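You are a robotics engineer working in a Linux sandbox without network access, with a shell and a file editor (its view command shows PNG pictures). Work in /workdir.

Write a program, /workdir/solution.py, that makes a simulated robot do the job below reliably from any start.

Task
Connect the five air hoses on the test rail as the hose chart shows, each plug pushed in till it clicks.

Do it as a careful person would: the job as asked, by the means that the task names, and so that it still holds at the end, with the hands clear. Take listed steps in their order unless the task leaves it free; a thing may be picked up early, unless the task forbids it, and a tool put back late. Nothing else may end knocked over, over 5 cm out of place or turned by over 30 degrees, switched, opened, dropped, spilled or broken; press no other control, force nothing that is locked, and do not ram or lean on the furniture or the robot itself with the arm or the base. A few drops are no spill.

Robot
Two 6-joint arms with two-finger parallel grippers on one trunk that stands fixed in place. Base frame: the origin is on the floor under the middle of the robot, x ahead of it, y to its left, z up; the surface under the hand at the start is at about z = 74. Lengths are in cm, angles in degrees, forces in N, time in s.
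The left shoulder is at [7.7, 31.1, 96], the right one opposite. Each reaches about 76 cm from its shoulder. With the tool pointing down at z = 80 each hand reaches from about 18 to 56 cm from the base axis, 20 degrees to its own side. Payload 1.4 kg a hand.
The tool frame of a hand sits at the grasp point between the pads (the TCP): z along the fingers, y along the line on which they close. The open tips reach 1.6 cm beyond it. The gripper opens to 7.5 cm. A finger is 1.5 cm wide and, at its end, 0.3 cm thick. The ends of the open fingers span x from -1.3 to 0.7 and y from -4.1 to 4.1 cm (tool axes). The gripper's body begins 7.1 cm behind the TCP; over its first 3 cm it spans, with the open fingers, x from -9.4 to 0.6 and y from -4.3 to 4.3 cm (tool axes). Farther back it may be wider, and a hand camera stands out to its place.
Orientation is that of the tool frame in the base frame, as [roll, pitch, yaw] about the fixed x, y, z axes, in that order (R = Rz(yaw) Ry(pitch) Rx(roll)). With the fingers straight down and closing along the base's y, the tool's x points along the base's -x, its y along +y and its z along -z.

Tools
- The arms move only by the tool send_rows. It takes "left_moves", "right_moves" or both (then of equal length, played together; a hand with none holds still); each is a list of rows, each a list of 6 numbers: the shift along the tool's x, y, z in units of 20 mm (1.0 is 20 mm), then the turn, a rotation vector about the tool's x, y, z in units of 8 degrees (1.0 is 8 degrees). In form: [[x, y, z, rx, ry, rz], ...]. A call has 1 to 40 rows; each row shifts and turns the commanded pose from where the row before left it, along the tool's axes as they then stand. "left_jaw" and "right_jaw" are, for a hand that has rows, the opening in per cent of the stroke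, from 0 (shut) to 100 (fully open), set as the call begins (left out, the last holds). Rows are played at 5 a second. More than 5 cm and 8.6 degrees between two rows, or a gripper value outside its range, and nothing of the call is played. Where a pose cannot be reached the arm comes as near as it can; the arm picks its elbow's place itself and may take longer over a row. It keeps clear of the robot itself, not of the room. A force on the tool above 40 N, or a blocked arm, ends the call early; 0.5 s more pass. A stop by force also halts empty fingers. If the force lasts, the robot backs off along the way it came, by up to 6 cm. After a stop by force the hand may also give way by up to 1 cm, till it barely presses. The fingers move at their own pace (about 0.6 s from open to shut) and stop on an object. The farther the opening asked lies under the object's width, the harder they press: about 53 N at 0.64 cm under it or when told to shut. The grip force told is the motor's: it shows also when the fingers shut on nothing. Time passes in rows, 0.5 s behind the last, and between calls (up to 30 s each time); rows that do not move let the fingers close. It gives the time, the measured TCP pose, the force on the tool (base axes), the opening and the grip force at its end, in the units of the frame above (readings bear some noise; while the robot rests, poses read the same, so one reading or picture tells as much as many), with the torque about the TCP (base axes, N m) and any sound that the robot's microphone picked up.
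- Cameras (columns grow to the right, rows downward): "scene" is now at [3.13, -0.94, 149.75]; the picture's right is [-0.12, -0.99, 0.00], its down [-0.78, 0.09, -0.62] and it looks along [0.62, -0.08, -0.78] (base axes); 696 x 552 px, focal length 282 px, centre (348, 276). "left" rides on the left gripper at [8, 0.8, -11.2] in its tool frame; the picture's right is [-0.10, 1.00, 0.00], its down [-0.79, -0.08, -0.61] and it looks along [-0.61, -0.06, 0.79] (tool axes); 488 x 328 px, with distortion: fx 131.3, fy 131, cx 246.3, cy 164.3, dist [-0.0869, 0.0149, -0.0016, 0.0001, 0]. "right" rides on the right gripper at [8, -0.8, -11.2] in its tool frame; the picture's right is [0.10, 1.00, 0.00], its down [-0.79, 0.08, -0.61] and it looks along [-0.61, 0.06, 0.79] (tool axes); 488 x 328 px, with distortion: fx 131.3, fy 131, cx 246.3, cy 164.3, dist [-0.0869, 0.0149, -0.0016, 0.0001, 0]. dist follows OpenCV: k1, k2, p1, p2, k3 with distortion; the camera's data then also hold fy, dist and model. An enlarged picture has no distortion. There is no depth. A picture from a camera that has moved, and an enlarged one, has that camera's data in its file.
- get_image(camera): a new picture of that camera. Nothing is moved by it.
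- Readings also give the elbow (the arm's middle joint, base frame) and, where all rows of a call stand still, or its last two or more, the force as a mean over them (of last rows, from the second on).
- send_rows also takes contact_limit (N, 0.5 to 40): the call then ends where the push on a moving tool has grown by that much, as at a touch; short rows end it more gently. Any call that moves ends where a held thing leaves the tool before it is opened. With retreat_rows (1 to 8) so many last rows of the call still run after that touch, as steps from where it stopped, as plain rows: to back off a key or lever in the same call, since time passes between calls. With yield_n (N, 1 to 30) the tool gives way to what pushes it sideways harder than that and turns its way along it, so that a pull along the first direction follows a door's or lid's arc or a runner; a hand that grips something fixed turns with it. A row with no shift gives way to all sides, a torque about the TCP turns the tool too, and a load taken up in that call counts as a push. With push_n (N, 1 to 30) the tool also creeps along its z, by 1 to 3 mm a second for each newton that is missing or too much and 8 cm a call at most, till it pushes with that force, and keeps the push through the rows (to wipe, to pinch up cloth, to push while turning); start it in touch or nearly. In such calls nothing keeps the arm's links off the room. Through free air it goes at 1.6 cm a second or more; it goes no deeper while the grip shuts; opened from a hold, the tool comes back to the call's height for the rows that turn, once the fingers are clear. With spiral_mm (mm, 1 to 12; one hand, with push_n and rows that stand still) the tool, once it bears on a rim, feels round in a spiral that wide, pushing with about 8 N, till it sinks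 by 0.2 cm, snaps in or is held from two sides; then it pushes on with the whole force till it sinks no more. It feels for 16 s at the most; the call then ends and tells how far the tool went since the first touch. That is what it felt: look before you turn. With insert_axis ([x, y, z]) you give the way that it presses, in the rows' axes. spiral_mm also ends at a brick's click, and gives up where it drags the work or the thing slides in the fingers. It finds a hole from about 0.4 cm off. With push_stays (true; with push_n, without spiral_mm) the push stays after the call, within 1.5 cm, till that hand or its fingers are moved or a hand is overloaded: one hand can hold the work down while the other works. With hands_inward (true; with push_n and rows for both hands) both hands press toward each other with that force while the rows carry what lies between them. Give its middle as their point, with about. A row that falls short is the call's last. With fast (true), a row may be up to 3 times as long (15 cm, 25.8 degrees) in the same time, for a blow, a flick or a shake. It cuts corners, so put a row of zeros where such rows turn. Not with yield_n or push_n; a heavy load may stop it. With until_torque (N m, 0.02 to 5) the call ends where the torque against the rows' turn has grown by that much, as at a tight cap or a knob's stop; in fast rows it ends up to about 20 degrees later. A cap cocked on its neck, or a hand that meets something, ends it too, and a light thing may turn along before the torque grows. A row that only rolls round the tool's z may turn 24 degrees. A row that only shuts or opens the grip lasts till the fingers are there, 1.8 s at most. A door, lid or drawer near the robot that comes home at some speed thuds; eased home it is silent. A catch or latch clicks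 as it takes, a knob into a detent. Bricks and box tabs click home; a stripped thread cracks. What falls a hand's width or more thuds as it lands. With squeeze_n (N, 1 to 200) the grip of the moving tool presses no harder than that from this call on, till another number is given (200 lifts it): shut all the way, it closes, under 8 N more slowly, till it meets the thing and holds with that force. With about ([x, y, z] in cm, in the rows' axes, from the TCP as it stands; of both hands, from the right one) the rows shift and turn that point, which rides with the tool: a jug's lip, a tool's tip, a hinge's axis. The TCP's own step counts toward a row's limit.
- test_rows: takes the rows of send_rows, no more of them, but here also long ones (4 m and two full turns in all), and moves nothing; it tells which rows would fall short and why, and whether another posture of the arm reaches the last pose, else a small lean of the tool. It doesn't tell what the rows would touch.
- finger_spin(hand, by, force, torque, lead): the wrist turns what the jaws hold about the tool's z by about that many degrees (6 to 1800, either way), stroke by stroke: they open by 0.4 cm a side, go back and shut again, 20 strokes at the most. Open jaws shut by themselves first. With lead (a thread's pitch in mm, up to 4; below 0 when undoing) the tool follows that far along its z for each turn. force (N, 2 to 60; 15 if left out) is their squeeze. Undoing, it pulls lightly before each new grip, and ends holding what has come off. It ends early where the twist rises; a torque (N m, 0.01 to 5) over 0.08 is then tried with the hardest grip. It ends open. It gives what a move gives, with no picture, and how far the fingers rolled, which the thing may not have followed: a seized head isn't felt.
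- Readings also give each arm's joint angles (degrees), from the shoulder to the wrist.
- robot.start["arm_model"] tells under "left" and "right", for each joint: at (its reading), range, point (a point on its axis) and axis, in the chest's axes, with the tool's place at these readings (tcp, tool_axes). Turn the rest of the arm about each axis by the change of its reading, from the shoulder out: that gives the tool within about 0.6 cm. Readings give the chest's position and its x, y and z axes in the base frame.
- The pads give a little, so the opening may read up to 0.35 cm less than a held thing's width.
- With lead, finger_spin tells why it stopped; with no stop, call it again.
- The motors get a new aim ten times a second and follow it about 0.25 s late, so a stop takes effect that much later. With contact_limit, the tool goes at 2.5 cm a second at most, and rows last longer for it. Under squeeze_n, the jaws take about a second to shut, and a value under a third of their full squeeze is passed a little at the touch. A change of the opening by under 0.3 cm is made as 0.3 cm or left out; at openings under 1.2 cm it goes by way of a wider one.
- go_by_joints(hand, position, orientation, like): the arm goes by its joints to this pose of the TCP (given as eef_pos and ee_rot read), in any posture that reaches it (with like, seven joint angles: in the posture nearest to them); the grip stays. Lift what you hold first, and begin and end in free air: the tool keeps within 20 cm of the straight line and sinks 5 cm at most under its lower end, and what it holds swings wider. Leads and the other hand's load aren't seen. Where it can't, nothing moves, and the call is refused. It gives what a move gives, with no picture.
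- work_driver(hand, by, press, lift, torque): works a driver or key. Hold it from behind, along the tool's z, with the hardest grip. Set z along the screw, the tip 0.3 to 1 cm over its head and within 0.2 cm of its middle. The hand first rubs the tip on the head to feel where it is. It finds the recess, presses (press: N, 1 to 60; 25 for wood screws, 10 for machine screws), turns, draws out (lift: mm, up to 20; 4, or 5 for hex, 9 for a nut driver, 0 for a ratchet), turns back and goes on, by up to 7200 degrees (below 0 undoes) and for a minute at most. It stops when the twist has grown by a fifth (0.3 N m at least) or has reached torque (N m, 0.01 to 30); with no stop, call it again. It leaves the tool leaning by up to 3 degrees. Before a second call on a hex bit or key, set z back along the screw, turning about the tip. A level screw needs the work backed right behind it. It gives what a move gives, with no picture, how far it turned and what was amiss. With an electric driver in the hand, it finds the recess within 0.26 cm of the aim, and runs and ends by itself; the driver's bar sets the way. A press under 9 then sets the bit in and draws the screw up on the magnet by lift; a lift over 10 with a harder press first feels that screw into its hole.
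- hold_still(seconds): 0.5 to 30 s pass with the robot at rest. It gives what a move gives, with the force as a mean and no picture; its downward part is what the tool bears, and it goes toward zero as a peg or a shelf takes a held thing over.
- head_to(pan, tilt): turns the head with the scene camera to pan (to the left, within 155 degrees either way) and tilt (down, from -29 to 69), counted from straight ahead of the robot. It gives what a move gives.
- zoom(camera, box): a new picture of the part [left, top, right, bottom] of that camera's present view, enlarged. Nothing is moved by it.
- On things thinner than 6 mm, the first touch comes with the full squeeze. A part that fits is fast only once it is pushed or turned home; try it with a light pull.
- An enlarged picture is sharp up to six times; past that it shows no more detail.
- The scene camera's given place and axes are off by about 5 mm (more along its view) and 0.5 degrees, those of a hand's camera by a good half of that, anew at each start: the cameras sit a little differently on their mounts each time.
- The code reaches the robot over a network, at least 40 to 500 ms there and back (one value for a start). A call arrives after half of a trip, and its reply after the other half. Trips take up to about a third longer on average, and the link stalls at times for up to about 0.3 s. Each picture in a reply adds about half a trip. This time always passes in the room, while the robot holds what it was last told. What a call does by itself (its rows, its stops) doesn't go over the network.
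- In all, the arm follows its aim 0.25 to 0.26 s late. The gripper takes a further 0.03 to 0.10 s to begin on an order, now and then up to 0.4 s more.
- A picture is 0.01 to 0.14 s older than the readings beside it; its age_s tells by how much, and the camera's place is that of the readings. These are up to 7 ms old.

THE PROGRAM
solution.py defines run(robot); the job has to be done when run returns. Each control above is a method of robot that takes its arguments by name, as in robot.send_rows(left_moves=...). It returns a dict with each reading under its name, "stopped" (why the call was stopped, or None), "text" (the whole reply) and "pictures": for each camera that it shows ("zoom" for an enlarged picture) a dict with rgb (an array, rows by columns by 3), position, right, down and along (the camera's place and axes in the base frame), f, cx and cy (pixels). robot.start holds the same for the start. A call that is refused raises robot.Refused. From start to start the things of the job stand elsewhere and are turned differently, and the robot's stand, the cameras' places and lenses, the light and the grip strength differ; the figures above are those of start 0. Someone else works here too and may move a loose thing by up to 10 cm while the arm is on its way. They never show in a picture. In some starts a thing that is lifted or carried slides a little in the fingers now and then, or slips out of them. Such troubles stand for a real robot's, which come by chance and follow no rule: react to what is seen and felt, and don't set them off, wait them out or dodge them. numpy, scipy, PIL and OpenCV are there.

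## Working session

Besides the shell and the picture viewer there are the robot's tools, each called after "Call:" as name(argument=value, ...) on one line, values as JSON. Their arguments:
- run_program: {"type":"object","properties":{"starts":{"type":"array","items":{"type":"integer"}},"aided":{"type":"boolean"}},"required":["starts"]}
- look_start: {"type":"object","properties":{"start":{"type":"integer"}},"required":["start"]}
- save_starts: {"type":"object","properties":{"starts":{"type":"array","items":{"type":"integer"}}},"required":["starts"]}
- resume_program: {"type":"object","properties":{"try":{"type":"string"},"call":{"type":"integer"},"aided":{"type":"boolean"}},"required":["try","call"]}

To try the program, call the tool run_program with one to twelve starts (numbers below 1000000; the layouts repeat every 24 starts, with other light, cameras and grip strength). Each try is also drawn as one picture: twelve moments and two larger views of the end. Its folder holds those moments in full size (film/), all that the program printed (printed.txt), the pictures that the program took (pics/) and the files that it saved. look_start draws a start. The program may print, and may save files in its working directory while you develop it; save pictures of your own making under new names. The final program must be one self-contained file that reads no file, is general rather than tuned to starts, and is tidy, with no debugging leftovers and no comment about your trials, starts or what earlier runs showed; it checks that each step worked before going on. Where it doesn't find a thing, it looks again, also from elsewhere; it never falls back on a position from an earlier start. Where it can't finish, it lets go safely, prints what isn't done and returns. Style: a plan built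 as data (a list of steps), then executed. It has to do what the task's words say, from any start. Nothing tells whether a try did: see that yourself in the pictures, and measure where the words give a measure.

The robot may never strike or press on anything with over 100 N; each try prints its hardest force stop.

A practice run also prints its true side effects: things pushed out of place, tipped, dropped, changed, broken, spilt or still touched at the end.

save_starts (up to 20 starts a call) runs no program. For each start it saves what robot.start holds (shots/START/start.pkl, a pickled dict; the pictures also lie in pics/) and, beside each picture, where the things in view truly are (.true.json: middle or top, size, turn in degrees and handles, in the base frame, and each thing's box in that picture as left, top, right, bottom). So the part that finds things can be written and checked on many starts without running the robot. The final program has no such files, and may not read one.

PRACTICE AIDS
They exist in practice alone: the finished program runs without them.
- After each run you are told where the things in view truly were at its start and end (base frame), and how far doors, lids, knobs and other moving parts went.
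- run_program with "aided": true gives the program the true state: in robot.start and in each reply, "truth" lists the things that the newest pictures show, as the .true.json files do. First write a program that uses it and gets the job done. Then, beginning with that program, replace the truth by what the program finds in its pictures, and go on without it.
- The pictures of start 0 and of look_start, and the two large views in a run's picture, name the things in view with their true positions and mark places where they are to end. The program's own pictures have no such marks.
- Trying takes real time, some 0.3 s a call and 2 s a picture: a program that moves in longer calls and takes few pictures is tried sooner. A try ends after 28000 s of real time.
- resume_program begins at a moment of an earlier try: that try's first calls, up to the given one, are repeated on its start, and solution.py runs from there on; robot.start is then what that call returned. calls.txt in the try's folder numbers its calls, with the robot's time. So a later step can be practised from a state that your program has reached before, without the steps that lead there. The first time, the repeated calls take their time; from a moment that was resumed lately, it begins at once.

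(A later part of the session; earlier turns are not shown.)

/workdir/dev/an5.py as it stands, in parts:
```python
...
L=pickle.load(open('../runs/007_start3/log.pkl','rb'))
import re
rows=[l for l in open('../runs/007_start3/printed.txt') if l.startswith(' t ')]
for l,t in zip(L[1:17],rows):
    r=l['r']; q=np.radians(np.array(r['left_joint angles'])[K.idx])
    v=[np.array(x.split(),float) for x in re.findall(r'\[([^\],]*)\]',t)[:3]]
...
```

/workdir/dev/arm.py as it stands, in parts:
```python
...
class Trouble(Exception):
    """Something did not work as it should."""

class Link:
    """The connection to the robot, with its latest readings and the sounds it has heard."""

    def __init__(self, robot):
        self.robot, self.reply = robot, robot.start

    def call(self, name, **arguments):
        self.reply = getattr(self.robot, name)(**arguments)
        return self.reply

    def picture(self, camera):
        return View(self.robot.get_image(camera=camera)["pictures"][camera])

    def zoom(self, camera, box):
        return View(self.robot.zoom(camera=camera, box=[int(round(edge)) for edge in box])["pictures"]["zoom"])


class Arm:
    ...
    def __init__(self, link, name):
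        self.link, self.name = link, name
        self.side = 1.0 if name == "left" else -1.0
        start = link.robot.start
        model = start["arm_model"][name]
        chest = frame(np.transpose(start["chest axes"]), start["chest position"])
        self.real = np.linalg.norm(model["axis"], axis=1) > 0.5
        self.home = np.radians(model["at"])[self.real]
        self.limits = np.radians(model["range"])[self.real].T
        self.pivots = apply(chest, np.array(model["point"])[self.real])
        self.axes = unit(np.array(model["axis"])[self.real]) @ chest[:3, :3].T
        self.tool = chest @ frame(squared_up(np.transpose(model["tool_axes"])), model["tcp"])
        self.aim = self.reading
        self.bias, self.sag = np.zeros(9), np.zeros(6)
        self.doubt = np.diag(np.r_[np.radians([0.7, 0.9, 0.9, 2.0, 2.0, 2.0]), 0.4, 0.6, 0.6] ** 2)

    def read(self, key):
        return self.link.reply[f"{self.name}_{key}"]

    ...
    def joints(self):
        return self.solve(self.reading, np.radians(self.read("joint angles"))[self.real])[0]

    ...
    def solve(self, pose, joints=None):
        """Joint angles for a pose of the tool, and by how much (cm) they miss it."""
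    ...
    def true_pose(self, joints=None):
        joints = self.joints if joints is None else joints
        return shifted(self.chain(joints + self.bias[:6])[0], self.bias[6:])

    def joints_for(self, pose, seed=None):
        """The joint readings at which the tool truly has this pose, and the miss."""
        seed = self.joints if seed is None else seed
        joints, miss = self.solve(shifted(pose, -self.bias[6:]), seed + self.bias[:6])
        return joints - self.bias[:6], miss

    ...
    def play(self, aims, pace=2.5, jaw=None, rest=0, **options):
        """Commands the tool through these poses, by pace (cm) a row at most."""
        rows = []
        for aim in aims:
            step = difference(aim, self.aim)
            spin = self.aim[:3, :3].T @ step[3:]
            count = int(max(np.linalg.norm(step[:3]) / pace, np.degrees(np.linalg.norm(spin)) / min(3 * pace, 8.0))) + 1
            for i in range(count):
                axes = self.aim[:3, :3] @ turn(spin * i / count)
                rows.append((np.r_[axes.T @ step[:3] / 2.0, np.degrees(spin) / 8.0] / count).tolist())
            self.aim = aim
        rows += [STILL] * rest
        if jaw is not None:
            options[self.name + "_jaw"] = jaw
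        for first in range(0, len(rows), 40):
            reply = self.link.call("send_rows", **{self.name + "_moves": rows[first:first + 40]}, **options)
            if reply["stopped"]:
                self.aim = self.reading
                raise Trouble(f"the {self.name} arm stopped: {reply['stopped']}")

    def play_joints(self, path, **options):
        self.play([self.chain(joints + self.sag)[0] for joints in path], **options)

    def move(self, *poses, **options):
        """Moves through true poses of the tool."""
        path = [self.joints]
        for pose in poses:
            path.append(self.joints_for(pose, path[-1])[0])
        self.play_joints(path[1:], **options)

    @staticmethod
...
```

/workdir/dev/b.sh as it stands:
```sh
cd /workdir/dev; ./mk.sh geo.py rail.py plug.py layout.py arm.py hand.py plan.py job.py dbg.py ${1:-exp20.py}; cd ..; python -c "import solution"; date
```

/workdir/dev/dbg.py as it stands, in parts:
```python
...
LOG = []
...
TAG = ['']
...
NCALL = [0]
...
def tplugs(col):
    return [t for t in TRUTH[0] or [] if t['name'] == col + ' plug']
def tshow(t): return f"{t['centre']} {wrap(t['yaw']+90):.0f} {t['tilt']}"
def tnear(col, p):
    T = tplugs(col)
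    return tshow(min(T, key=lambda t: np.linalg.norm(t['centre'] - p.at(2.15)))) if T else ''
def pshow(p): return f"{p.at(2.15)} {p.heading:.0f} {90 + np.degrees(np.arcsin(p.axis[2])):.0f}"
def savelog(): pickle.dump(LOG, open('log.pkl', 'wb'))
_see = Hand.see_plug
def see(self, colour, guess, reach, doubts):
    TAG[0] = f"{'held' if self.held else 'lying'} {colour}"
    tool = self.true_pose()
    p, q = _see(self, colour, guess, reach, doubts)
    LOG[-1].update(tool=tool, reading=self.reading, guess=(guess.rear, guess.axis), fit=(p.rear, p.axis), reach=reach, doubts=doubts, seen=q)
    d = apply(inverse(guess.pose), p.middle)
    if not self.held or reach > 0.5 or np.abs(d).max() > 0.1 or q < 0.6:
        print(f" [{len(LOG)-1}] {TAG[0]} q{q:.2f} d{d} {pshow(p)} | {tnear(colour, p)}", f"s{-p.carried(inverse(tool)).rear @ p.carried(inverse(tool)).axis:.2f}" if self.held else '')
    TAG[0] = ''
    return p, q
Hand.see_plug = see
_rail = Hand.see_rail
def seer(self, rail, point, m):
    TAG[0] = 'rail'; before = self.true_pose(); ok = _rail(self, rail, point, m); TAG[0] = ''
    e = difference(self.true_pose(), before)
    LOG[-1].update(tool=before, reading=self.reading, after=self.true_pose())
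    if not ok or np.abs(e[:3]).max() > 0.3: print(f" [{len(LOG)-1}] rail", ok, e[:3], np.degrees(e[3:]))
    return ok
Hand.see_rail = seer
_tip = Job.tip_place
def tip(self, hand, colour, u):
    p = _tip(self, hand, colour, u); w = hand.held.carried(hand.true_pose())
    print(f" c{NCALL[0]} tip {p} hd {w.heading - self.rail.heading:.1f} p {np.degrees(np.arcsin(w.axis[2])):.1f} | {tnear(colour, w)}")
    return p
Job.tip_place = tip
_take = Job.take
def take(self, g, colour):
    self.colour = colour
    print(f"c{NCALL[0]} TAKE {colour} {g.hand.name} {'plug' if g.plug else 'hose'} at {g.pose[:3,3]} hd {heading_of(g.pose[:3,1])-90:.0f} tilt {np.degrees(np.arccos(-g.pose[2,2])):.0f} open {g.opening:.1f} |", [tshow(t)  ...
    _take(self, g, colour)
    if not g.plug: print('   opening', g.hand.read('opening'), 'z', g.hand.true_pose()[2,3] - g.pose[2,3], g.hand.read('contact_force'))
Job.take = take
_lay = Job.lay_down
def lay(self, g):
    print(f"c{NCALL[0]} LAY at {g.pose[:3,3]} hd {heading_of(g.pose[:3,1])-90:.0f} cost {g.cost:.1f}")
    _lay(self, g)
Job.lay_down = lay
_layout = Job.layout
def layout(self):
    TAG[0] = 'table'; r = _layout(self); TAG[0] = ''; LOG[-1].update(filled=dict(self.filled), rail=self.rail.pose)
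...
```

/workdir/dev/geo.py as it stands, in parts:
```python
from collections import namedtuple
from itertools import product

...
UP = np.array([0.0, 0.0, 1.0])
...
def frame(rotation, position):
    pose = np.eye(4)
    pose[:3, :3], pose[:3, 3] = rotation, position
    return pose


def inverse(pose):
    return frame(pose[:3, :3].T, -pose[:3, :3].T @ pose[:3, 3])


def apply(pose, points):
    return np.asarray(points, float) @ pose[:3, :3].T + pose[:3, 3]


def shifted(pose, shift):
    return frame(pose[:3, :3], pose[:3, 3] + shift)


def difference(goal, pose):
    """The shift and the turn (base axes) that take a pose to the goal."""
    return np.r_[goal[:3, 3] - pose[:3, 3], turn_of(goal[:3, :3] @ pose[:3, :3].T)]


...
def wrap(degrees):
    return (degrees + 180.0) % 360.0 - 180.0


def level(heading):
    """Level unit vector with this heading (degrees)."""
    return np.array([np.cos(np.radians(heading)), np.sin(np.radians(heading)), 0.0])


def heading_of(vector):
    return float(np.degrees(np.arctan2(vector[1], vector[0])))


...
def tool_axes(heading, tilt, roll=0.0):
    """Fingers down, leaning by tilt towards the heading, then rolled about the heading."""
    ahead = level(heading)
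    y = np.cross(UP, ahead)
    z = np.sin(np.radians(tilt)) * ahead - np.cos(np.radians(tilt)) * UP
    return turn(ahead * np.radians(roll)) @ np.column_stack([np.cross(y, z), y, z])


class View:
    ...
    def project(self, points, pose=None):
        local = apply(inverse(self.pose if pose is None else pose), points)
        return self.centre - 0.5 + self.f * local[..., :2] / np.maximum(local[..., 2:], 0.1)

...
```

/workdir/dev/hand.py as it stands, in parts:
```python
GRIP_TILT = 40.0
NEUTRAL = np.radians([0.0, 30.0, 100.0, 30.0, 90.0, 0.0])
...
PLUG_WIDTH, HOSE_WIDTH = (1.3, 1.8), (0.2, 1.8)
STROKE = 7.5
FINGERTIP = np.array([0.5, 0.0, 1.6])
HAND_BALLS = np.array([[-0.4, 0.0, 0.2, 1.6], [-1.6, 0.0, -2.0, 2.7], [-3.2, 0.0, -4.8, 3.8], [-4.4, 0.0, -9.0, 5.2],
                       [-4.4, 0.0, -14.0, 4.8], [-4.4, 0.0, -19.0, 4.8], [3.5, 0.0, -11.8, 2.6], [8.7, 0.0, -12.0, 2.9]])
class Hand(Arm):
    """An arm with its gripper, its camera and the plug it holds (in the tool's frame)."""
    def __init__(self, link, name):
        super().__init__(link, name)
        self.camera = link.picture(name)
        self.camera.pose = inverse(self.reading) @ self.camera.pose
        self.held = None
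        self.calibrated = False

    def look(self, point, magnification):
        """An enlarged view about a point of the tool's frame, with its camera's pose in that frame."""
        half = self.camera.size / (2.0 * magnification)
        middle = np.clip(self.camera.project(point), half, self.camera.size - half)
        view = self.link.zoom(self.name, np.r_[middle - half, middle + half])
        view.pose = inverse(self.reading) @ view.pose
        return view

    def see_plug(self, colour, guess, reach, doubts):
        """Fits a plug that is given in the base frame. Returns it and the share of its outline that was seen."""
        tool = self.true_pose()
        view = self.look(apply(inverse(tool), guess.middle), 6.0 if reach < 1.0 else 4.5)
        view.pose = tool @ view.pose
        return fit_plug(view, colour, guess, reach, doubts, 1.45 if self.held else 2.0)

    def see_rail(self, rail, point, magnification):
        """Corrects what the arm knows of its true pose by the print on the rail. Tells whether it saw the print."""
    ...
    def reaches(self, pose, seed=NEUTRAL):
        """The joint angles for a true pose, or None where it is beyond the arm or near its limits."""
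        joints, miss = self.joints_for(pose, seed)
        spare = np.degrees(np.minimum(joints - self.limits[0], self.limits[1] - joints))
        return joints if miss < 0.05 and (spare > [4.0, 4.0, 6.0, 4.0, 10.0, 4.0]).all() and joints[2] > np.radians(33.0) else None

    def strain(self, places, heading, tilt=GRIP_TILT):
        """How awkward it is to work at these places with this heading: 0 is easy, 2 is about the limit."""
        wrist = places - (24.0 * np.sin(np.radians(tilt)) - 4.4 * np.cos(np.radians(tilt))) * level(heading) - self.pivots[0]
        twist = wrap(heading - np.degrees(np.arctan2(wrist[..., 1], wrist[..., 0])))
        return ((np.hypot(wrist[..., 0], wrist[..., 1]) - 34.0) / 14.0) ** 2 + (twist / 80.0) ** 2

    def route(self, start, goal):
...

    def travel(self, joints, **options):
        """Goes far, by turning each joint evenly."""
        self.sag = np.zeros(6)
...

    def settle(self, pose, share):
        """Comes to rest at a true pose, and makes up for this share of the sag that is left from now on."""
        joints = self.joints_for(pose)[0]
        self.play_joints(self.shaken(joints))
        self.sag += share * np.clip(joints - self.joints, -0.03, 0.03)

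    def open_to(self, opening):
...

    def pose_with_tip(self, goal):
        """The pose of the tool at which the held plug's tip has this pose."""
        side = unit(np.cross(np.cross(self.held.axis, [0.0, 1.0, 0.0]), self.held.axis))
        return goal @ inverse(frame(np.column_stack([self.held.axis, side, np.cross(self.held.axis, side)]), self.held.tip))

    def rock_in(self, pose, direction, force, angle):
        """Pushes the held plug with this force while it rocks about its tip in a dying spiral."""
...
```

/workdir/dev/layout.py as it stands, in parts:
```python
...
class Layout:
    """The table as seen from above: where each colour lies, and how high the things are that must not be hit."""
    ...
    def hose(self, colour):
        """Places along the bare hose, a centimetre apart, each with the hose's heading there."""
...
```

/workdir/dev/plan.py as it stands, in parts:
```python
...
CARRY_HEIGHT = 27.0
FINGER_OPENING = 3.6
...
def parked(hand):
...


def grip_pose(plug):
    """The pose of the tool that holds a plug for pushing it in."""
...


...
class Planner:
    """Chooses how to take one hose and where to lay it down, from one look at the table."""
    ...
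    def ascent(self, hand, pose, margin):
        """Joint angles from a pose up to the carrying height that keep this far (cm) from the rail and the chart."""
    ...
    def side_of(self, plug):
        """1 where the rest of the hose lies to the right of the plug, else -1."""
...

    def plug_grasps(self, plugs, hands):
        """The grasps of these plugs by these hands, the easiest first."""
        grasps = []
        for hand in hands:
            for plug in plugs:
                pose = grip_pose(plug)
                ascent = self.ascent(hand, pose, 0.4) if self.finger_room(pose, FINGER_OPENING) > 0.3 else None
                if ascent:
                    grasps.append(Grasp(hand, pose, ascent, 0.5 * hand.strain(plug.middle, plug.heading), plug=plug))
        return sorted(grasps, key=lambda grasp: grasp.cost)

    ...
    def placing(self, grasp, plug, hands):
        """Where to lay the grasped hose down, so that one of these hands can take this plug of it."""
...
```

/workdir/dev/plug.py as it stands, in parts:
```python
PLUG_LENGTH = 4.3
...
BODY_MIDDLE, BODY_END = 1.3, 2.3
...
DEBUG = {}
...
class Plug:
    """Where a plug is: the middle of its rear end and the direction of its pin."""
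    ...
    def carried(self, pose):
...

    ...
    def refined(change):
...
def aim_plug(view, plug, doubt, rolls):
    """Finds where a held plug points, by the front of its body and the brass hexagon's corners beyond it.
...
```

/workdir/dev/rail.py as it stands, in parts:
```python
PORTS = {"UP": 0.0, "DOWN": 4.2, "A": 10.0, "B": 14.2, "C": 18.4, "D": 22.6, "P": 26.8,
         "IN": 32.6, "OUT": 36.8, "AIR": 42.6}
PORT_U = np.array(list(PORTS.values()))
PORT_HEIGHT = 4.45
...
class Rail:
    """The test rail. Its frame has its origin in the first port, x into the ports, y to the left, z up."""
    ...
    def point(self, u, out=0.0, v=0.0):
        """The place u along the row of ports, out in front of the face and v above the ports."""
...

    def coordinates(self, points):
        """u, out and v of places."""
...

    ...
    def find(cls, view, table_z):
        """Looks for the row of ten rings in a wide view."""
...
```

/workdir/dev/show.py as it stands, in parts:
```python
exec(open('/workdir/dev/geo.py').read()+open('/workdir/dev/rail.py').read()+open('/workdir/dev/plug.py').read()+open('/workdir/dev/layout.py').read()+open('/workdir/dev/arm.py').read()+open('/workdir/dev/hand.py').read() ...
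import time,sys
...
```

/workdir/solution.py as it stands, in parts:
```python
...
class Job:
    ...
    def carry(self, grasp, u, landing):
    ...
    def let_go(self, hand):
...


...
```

```bash
cd /workdir
python - <<'E'
s=open('dev/arm.py').read()
s=s.replace('''class Link:
    """The connection to the robot, with its latest readings and the sounds it has heard."""

    def __init__(self, robot):
        self.robot, self.reply = robot, robot.start

    def call(self, name, **arguments):
        self.reply = getattr(self.robot, name)(**arguments)
        return self.reply
''','''class Stopped(Trouble):
    """A move ended early."""


class Link:
    """The connection to the robot, with its latest readings and the number of clicks it has heard."""

    def __init__(self, robot):
        self.robot, self.reply, self.clicks = robot, robot.start, 0

    def call(self, name, **arguments):
        try:
            self.reply = getattr(self.robot, name)(**arguments)
        except self.robot.Refused as refusal:
            raise Trouble(f"the robot refused: {refusal}") from refusal
        self.clicks += bool(re.search("heard:.*(snap|click)", self.reply["text"]))
        return self.reply
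''')
s=s.replace('raise Trouble(f"the {self.name} arm stopped','raise Stopped(f"the {self.name} arm stopped')
s=s.replace('self.limits = np.radians(model["range"])[self.real].T','self.limits = np.radians(np.array(model["range"]) + [2.0, -2.0])[self.real].T')
s=s.replace('''        return self.solve(self.reading, np.radians(self.read("joint angles"))[self.real])[0]''','''        return self.solve(self.reading, np.radians(self.read("joint angles"))[self.real])[0]''')
open('dev/arm.py','w').write(s)
g=open('dev/geo.py').read()
if 'import re' not in g: open('dev/geo.py','w').write(g.replace("from collections import namedtuple\n","import re\nfrom collections import namedtuple\nfrom contextlib import suppress\n"))
s=open('dev/hand.py').read()
s=s.replace("[4.0, 4.0, 6.0, 4.0, 10.0, 4.0]","[2.0, 2.0, 4.0, 2.0, 8.0, 2.0]")
s=s.replace('''        self.held = None
        self.calibrated = False
''','''        self.held, self.rolls, self.trail = None, None, []
        self.calibrated = False
''')
s=s.replace('''        return fit_plug(view, colour, guess, reach, doubts, 1.45 if self.held else 2.0)
''','''        return fit_plug(view, colour, guess, reach, doubts)

    def see_held(self, colour, reach, swing):
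        """Measures how the plug sits in the fingers, where it may have slid by reach (cm) and swung by so many degrees."""
        upright = frame(tool_axes(0.0, GRIP_TILT), np.zeros(3))
        view = self.look(self.held.middle, 6.0)
        view.pose = upright @ view.pose
        plug = self.held.carried(upright)
        for _ in range(3):
            shoulder, seen = fit_plug(view, colour, plug, reach, [0.6 * reach, 0.2, 0.6 * reach, 0.1, 0.1], held=True)
            plug = aim_plug(view, shoulder, swing, self.rolls)
            if np.linalg.norm(plug.axis - shoulder.axis) < np.radians(3.0):
                break
        if seen < 0.4:
            raise Trouble("the plug is not seen in the fingers")
        self.held = plug.carried(inverse(upright))

    def holds_well(self):
        """Whether the plug sits so that it can be pushed home with the fingers clear of the rail."""
        tool = inverse(self.pose_with_tip(frame(np.eye(3), [PLUG_LENGTH, 0.0, 0.0])))
        tool = inverse(tool)
        along, _, above = tool[:3, 3]
        tilt = np.degrees(np.arccos(-tool[2, 2]))
        return apply(tool, FINGER_EDGE)[:, 0].max() < 3.0 and along > -0.3 and above < 1.5 and tilt < GRIP_TILT + 13.0
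''')
s=s.replace('''        tool = inverse(self.pose_with_tip(frame(np.eye(3), [PLUG_LENGTH, 0.0, 0.0])))
        tool = inverse(tool)
''','''        tool = self.pose_with_tip(frame(np.eye(3), [PLUG_LENGTH, 0.0, 0.0]))
''')
s=s.replace('FINGERTIP = np.array([0.5, 0.0, 1.6])','FINGERTIP = np.array([0.5, 0.0, 1.6])\nFINGER_EDGE = np.array([[-0.45, 0.0, 1.6], [-3.55, 0.0, -1.67]])')
s=s.replace('''    def settle(self''','''    def carry(self, path, **options):
        """Carries what the hand holds through these joint angles, and keeps them in mind as the way back."""
        self.trail += path
        self.play_joints(path, **options)

    def carry_back(self):
        """Goes back the way it has carried, to where it took hold."""
        joints = self.joints
        nearest = int(np.argmin([np.linalg.norm(joints - passed) for passed in self.trail]))
        self.play_joints(self.trail[nearest::-1], pace=2.0)

    def settle(self''')
open('dev/hand.py','w').write(s)
s=open('dev/arm.py').read()
s=s.replace('''    def move(self, *poses, **options):
        """Moves through true poses of the tool."""
        path = [self.joints]
        for pose in poses:
            path.append(self.joints_for(pose, path[-1])[0])
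        self.play_joints(path[1:], **options)
''','''    def path_through(self, *poses):
        """The joint angles for a row of true poses of the tool."""
        path = [self.joints]
        for pose in poses:
            path.append(self.joints_for(pose, path[-1])[0])
        return path[1:]

    def move(self, *poses, **options):
        self.play_joints(self.path_through(*poses), **options)
''')
open('dev/arm.py','w').write(s)
E
cat > dev/job.py <<'E'


SAFE_HEIGHT = 20.0
TABLE_Z = 74.0
HEAD_POSES = [(0, 55), (-18, 50), (18, 50)]
AIMS = [(0.0, 0.0), (0.0, -0.2), (0.0, 0.2), (0.22, 0.0), (-0.22, 0.0)]
TRIES = 4


class Job:
    """The steps of the job. Each one looks first, checks what it did and raises Trouble where that failed."""

    def __init__(self, robot):
        self.link = Link(robot)
        self.hands = [Hand(self.link, name) for name in ("left", "right")]
        self.table_z = TABLE_Z
        self.rail = self.scene = self.head = None
        self.filled, self.clicked = {}, set()

    # Looking

    def clear_view(self, head=HEAD_POSES[0]):
        for hand in self.hands:
            self.park(hand)
        if head != self.head:
            self.link.call("head_to", pan=head[0], tilt=head[1])
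            self.head, self.scene = head, self.link.picture("scene")

    def scene_view(self, points):
        """An enlarged view of the head's camera that shows these places."""
        pixels = self.scene.project(points).reshape(-1, 2)
        middle, half = (pixels.max(0) + pixels.min(0)) / 2, np.maximum(np.ptp(pixels, axis=0) / 2, self.scene.size / 12.0)
        return self.link.zoom("scene", np.r_[np.maximum(middle - half, 0), np.minimum(middle + half, self.scene.size)])

    def find_rail(self):
        for head in HEAD_POSES:
            self.clear_view(head)
            rail = Rail.find(self.scene_view([[44, 36, TABLE_Z + 4], [44, -36, TABLE_Z + 4], [64, 0, TABLE_Z + 4]]), TABLE_Z)
            rail = rail and rail.refined([self.scene_view(rail.point(u)) for u in (6.0, 21.3, 36.6)])
            if rail:
                self.rail, self.table_z = rail, rail.table_z
                return
        raise Trouble("the rail is not to be seen")

    def calibrate(self, name):
        """Lets a hand look at the rail's print, to learn where it truly is."""
        hand = next(hand for hand in self.hands if hand.name == name)
        for offset in (12.0, 16.0, 8.0):
            u = PORT_U[-1] / 2 - offset * hand.side
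            pose = frame(tool_axes(self.rail.heading, GRIP_TILT - 10), self.rail.point(u, 7.0, 7.0))
            hand.travel(hand.joints_for(shifted(pose, 9.0 * UP), NEUTRAL)[0], pace=4.5, jaw=100)
            hand.move(pose, pace=3.0)
            if hand.see_rail(self.rail, self.rail.point(u), 2.0):
                hand.calibrated = True
                return self.park(hand)
        raise Trouble(f"the {name} hand does not make out the rail")

    def find_hose(self, colour):
        for head in HEAD_POSES:
            self.clear_view(head)
            halves = [[[x, y * side, self.table_z] for x, y in ((21, -3), (21, 52), (85, -3))] for side in (1, -1)]
            planner = Planner(Layout([self.scene_view(half) for half in halves], self.rail, self.filled), self.hands, colour)
            if planner.plugs or planner.spots:
                return planner
        raise Trouble(f"the {colour} hose is not to be seen")

    # Moving hoses

    def park(self, hand):
        pose = hand.true_pose()
        if np.linalg.norm(difference(parked(hand), pose)[:3]) > 4.0:
            if pose[2, 3] < self.table_z + SAFE_HEIGHT - 1.0:
                hand.move(shifted(pose, (self.table_z + SAFE_HEIGHT - pose[2, 3]) * UP), pace=4.0)
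            hand.travel(hand.joints_for(parked(hand), NEUTRAL)[0], pace=4.5)

    def take(self, grasp, colour):
        hand, plug, pose = grasp.hand, grasp.plug, grasp.pose
        hand.travel(grasp.ascent[-1], pace=4.5, jaw=100.0 * grasp.opening / STROKE)
        hand.play_joints(grasp.ascent[-2:0:-1], pace=3.0)
        if plug:
            plug, seen = hand.see_plug(colour, plug, 2.2, [1.5, 1.5, 1.0, 10.0, 3.0])
            if seen < 0.5:
                raise Trouble("the plug is not where it was")
            hand.settle(shifted(grip_pose(plug), 1.8 * UP), 0.8)
            plug, seen = hand.see_plug(colour, plug, 0.8, [0.7, 0.7, 0.5, 4.0, 2.0])
            if seen < 0.4:
                raise Trouble("the plug is not where it was")
            plug = Plug(plug.middle - BODY_MIDDLE * level(plug.heading), level(plug.heading))
            pose = grip_pose(plug)
            hand.move(shifted(pose, -0.8 * UP), pace=0.7)
        else:
            hand.settle(shifted(pose, 2.5 * UP), 0.8)
            hand.move(shifted(pose, -1.5 * UP), pace=0.8)
        hand.open_to(0.0)
        least, most = PLUG_WIDTH if plug else HOSE_WIDTH
        if not least < hand.read("opening") < most:
            raise Trouble("the fingers did not close on it")
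        hand.trail = hand.path_through(shifted(pose, 0.3 * UP))
        if plug:
            hand.held, hand.rolls = plug.carried(inverse(hand.true_pose())), np.zeros(20)
            hand.carry(hand.path_through(shifted(pose, 5.0 * UP)), pace=1.5)
            hand.see_held(colour, 0.9, 4.0)

    def transfer(self, grasp, placing, colour):
        """Takes a hose and lays it down elsewhere."""
        hand = grasp.hand
        self.take(grasp, colour)
        hand.carry(grasp.ascent[1 + bool(grasp.plug):], pace=2.0)
        hand.carry(hand.route(hand.joints, placing.ascent[-1]), pace=2.5, rest=2)
        hand.carry(placing.ascent[-2::-1], pace=1.5)
        if hand.read("opening") < HOSE_WIDTH[0]:
            raise Trouble("the hose slipped out")
        hand.let_go(placing.opening)
        hand.play_joints(placing.ascent[1:], pace=3.0)

    def hands_for(self, port):
        home = grip_pose(Plug(self.rail.point(PORTS[port], 1.0), self.rail.pose[:3, 0]))
        return [hand for hand in self.hands if hand.calibrated and hand.reaches(home) is not None
                and hand.strain(home[:3, 3], self.rail.heading) < 2.0]

    # Plugging in

    def plug_first(self, colour, port, landing):
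        """Plugs in one end of a loose hose, so that its other end comes to lie at this place along the rail."""
        hands, u = self.hands_for(port), PORTS[port]
        side = np.sign(landing - u)
        for _ in range(4):
            planner = self.find_hose(colour)
            wanted = [plug for plug in planner.plugs if planner.side_of(plug) == side]
            grasps = planner.plug_grasps(wanted, hands)
            if grasps:
                break
            pair = planner.transfer(wanted, hands)
            if pair is None:
                raise Trouble("there is no way to take the hose")
            self.transfer(*pair, colour)
        else:
            raise Trouble("the plug does not come to lie within reach")
        hand, over = grasps[0].hand, landing - 5.0 * side
        self.take(grasps[0], colour)
        hand.carry(grasps[0].ascent[2:], pace=2.0)
        above = hand.joints_for(self.at_port(hand, over, 3.0, CARRY_HEIGHT - PORT_HEIGHT), NEUTRAL)[0]
        hand.carry(hand.route(hand.joints, above), pace=2.5, rest=2)
        hand.carry(hand.path_through(*(self.at_port(hand, over, 3.0, v) for v in (18.0, 14.0, 10.0, 6.0)),
                                     self.at_port(hand, u, 2.5, 3.0)), pace=1.5)
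        self.insert(hand, colour, port)

    def plug_second(self, colour, port):
        """Plugs in the free end of a hose."""
        if colour not in self.filled.values():
            raise Trouble("its other end is not plugged in")
        planner = self.find_hose(colour)
        grasps = planner.plug_grasps(planner.plugs, self.hands_for(port), -1.0)
        if not grasps:
            raise Trouble("there is no way to take the free plug")
        hand = grasps[0].hand
        self.take(grasps[0], colour)
        hand.carry(hand.path_through(shifted(hand.true_pose(), 3.0 * UP), self.at_port(hand, PORTS[port], 3.0, 4.0)), pace=2.0)
        self.insert(hand, colour, port)

    def at_port(self, hand, u, out, v=0.0):
        """The tool's pose at which the held plug points into the rail, with its tip at this place."""
        return hand.pose_with_tip(frame(self.rail.pose[:3, :3], self.rail.point(u, out, v)))

    def tip_place(self, hand, colour, u, reach=0.3, swing=2.0):
        """Where the held plug's tip is seen: beside the port, out in front of it and above it."""
        hand.see_held(colour, reach, swing)
        if not (hand.see_rail(self.rail, self.rail.point(u, 0.0, 0.5), 3.0) or hand.see_rail(self.rail, self.rail.point(u), 2.0)):
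            raise Trouble("the hand does not make out the rail")
        return self.rail.coordinates(apply(hand.true_pose(), hand.held.tip)) - [u, 0.0, 0.0]

    def push(self, hand, u, depth, v, force, angle):
        with suppress(Stopped):
            hand.rock_in(self.at_port(hand, u, -depth, v), self.rail.pose[:3, 0], force, angle)

    def enter(self, hand, colour, u):
        """Steers the pin into the port's mouth, and tries round about where a light push does not let it sink."""
        for beside, above in AIMS:
            hand.settle(self.at_port(hand, u, 1.6, 1.5), 0.9)
            self.tip_place(hand, colour, u, 1.2, 5.0)
            if not hand.holds_well():
                raise Trouble("the plug has slid in the fingers")
            for _ in range(4):
                hand.settle(self.at_port(hand, u + beside, 0.65, above), 0.7)
                place = self.tip_place(hand, colour, u)
                if np.hypot(place[0] - beside, place[2] - above) < 0.14:
                    break
            hand.settle(self.at_port(hand, u + beside, -0.2, above), 0.0)
            self.push(hand, u + beside, 0.3, above, 5.0, 2.0)
            if self.tip_place(hand, colour, u)[1] < -0.25:
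                yield
            hand.move(self.at_port(hand, u, 2.2))
        raise Trouble("the pin does not find the port")

    def insert(self, hand, colour, port):
        u, clicks = PORTS[port], self.link.clicks
        for _ in self.enter(hand, colour, u):
            for force in (18.0, 22.0, 26.0):
                self.push(hand, u, 0.8, 0.0, force, 6.0)
                if self.link.clicks > clicks:
                    self.filled[port] = colour
                    self.clicked.add(port)
                    return self.withdraw(hand)
                if self.tip_place(hand, colour, u, 0.6, 5.0)[1] > -0.3:
                    break
            else:
                self.push(hand, u, 0.8, 0.0, -14.0, 4.0)

    def withdraw(self, hand):
        hand.play_joints([hand.joints], pace=1.5)
        hand.let_go(2.7)
        hand.move(shifted(hand.true_pose(), 4.0 * UP - 1.5 * self.rail.pose[:3, 0]), pace=1.5)

    def recover(self):
        """Lays back what a hand still holds, and takes the hands out of the way."""
        for hand in self.hands:
            with suppress(Trouble):
                if hand.trail and hand.read("opening") > HOSE_WIDTH[0]:
                    hand.carry_back()
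            with suppress(Trouble):
                hand.let_go(FINGER_OPENING)
            with suppress(Trouble):
                self.park(hand)
E
cat > dev/main.py <<'E'


HOSES = [("blue", "AIR", "P", 31.0), ("red", "UP", "A", 11.0), ("white", "OUT", "D", 23.5),
         ("green", "IN", "C", 19.0), ("yellow", "DOWN", "B", 15.0)]


def attempt(job, step):
    """Runs one step, with a few tries. Tells whether it worked."""
    action, *arguments = step
    for _ in range(TRIES):
        try:
            action(job, *arguments)
            return True
        except Trouble as trouble:
            print(f"{action.__name__} {arguments}: {trouble}")
            job.recover()
    return False
E
cat > dev/exp20.py <<'E'


TRIES = 2
def run(robot):
    job=Job(robot)
    try:
        plan=[(Job.find_rail,),(Job.calibrate,'left'),(Job.calibrate,'right')]
        for c,a,b,l in HOSES: plan+=[(Job.plug_first,c,a,l),(Job.plug_second,c,b)]
        res=[attempt(job,s) for s in plan]
        job.clear_view(); TAG[0]='final'
        for u in (6,21.3,36.6): job.scene_view(job.rail.point(u,2.0))
        LOG[-1].update(filled=dict(job.filled), rail=job.rail.pose)
        print('RESULT',''.join('+' if r else '-' for r in res), job.link.reply['time_s'])
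    finally:
        savelog()
E
python - <<'E'
s=open('/workdir/dev/hand.py').read()
s=s.replace('''    def pose_with_tip''','''    def let_go(self, opening):
        self.held, self.trail = None, []
        self.open_to(opening)

    def pose_with_tip''')
open('/workdir/dev/hand.py','w').write(s)
s=open('/workdir/dev/plan.py').read()
s=s.replace('''    def plug_grasps(self, plugs, hands):
        """The grasps of these plugs by these hands, the easiest first."""''','''    def plug_grasps(self, plugs, hands, room=0.3):
        """The grasps of these plugs by these hands that leave the fingers this room, the easiest first."""''').replace("FINGER_OPENING) > 0.3 else None","FINGER_OPENING) > room else None")
open('/workdir/dev/plan.py','w').write(s)
s=open('/workdir/dev/dbg.py').read()
s=s[:s.index("_see = Hand.see_plug")]+'''_see = Hand.see_plug
def see(self, colour, guess, reach, doubts):
    TAG[0] = f"lying {colour}"
    tool = self.true_pose()
    p, q = _see(self, colour, guess, reach, doubts)
    LOG[-1].update(tool=tool, reading=self.reading, guess=(guess.rear, guess.axis), fit=(p.rear, p.axis), reach=reach, doubts=doubts, seen=q)
    d = apply(inverse(guess.pose), p.middle)
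    print(f" [{len(LOG)-1}] {TAG[0]} q{q:.2f} d{d} {pshow(p)} | {tnear(colour, p)}")
    TAG[0] = ''
    return p, q
Hand.see_plug = see
_fit = fit_plug
def fit_plug(*a, **k):
    r = _fit(*a, **k); DEBUG['seen'] = r[1]; return r
_held = Hand.see_held
def seeh(self, colour, reach, swing):
    TAG[0] = f"held {colour}"; tool = self.true_pose(); g = self.held.carried(tool)
    try: _held(self, colour, reach, swing)
    finally:
        TAG[0] = ''; p = self.held.carried(tool)
        LOG[-1].update(tool=tool, reading=self.reading, guess=(g.rear, g.axis), fit=(p.rear, p.axis), reach=reach, seen=DEBUG['seen'])
        d = apply(inverse(g.pose), p.tip) - apply(inverse(g.pose), g.tip)
        T = self.pose_with_tip(frame(np.eye(3), [PLUG_LENGTH, 0, 0]))
        if reach > 0.7 or np.abs(d).max() > 0.15 or DEBUG['seen'] < 0.6 or DEBUG['score'] < 0.4:
            print(f" [{len(LOG)-1}] held q{DEBUG['seen']:.2f} sc{DEBUG['score']:.2f} r{DEBUG['roll']:.0f}/{DEBUG['own']:.0f} d{d} s{T[0,3]:.2f} a{T[2,3]:.2f} t{np.degrees(np.arccos(-T[2,2])):.0f} {pshow(p)} | {tnear(colour, p)}")
Hand.see_held = seeh
_rail = Hand.see_rail
def seer(self, rail, point, m):
    TAG[0] = 'rail'; before = self.true_pose(); ok = _rail(self, rail, point, m); TAG[0] = ''
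    e = difference(self.true_pose(), before)
    LOG[-1].update(tool=before, reading=self.reading, after=self.true_pose())
    if not ok or np.abs(e[:3]).max() > 0.3 or np.abs(e[3:]).max() > 0.03: print(f" [{len(LOG)-1}] rail", ok, e[:3], np.degrees(e[3:]))
    return ok
Hand.see_rail = seer
_tip = Job.tip_place
def tip(self, hand, colour, u, *a):
    p = _tip(self, hand, colour, u, *a); w = hand.held.carried(hand.true_pose())
    print(f" c{NCALL[0]} tip {p} hd {w.heading - self.rail.heading:.1f} p {np.degrees(np.arcsin(w.axis[2])):.1f} | {tnear(colour, w)}")
    return p
Job.tip_place = tip
_take = Job.take
def take(self, g, colour):
    print(f"c{NCALL[0]} TAKE {colour} {g.hand.name} {'plug' if g.plug else 'hose'} at {g.pose[:3,3]} hd {wrap(heading_of(g.pose[:3,1])-90):.0f} tilt {np.degrees(np.arccos(-g.pose[2,2])):.0f} open {g.opening:.1f} |", [tshow(t) for t in tplugs(colour)])
    _take(self, g, colour)
    if not g.plug: print('   opening', g.hand.read('opening'), f'z {g.hand.true_pose()[2,3] - g.pose[2,3]:.1f}', g.hand.read('contact_force'))
Job.take = take
_tr = Job.transfer
def tr(self, g0, g, colour):
    print(f"c{NCALL[0]} TRANSFER to {g.pose[:3,3]} hd {wrap(heading_of(g.pose[:3,1])-90):.0f} cost {g0.cost:.1f}+{g.cost:.1f}")
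    _tr(self, g0, g, colour)
Job.transfer = tr
_fh = Job.find_hose
def fh(self, colour):
    TAG[0] = 'table'; r = _fh(self, colour); TAG[0] = ''; LOG[-1].update(filled=dict(self.filled), rail=self.rail.pose, colour=colour)
    print(f"c{NCALL[0]} [{len(LOG)-1}] FOUND {colour}", [pshow(p) for p in r.plugs], len(r.spots), 'spots')
    return r
Job.find_hose = fh
_fr = Job.find_rail
def fr(self):
    TAG[0] = 'survey'; _fr(self); TAG[0] = ''; LOG[-1].update(rail=self.rail.pose); print('RAIL', self.rail.pose[:3,3], f'{self.rail.heading:.1f}')
Job.find_rail = fr
'''
s=s.replace("l[:110]","l[:200]")
open('/workdir/dev/dbg.py','w').write(s)
E
sed -i 's/job.py dbg.py/job.py main.py dbg.py/' dev/b.sh; bash dev/b.sh
```

```text
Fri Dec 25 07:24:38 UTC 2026
```

```bash
cd /workdir; df -h . | tail -1; du -sh runs
```

```text
/dev/vda        252G  2.3G   79G   3% /
844M	runs
```

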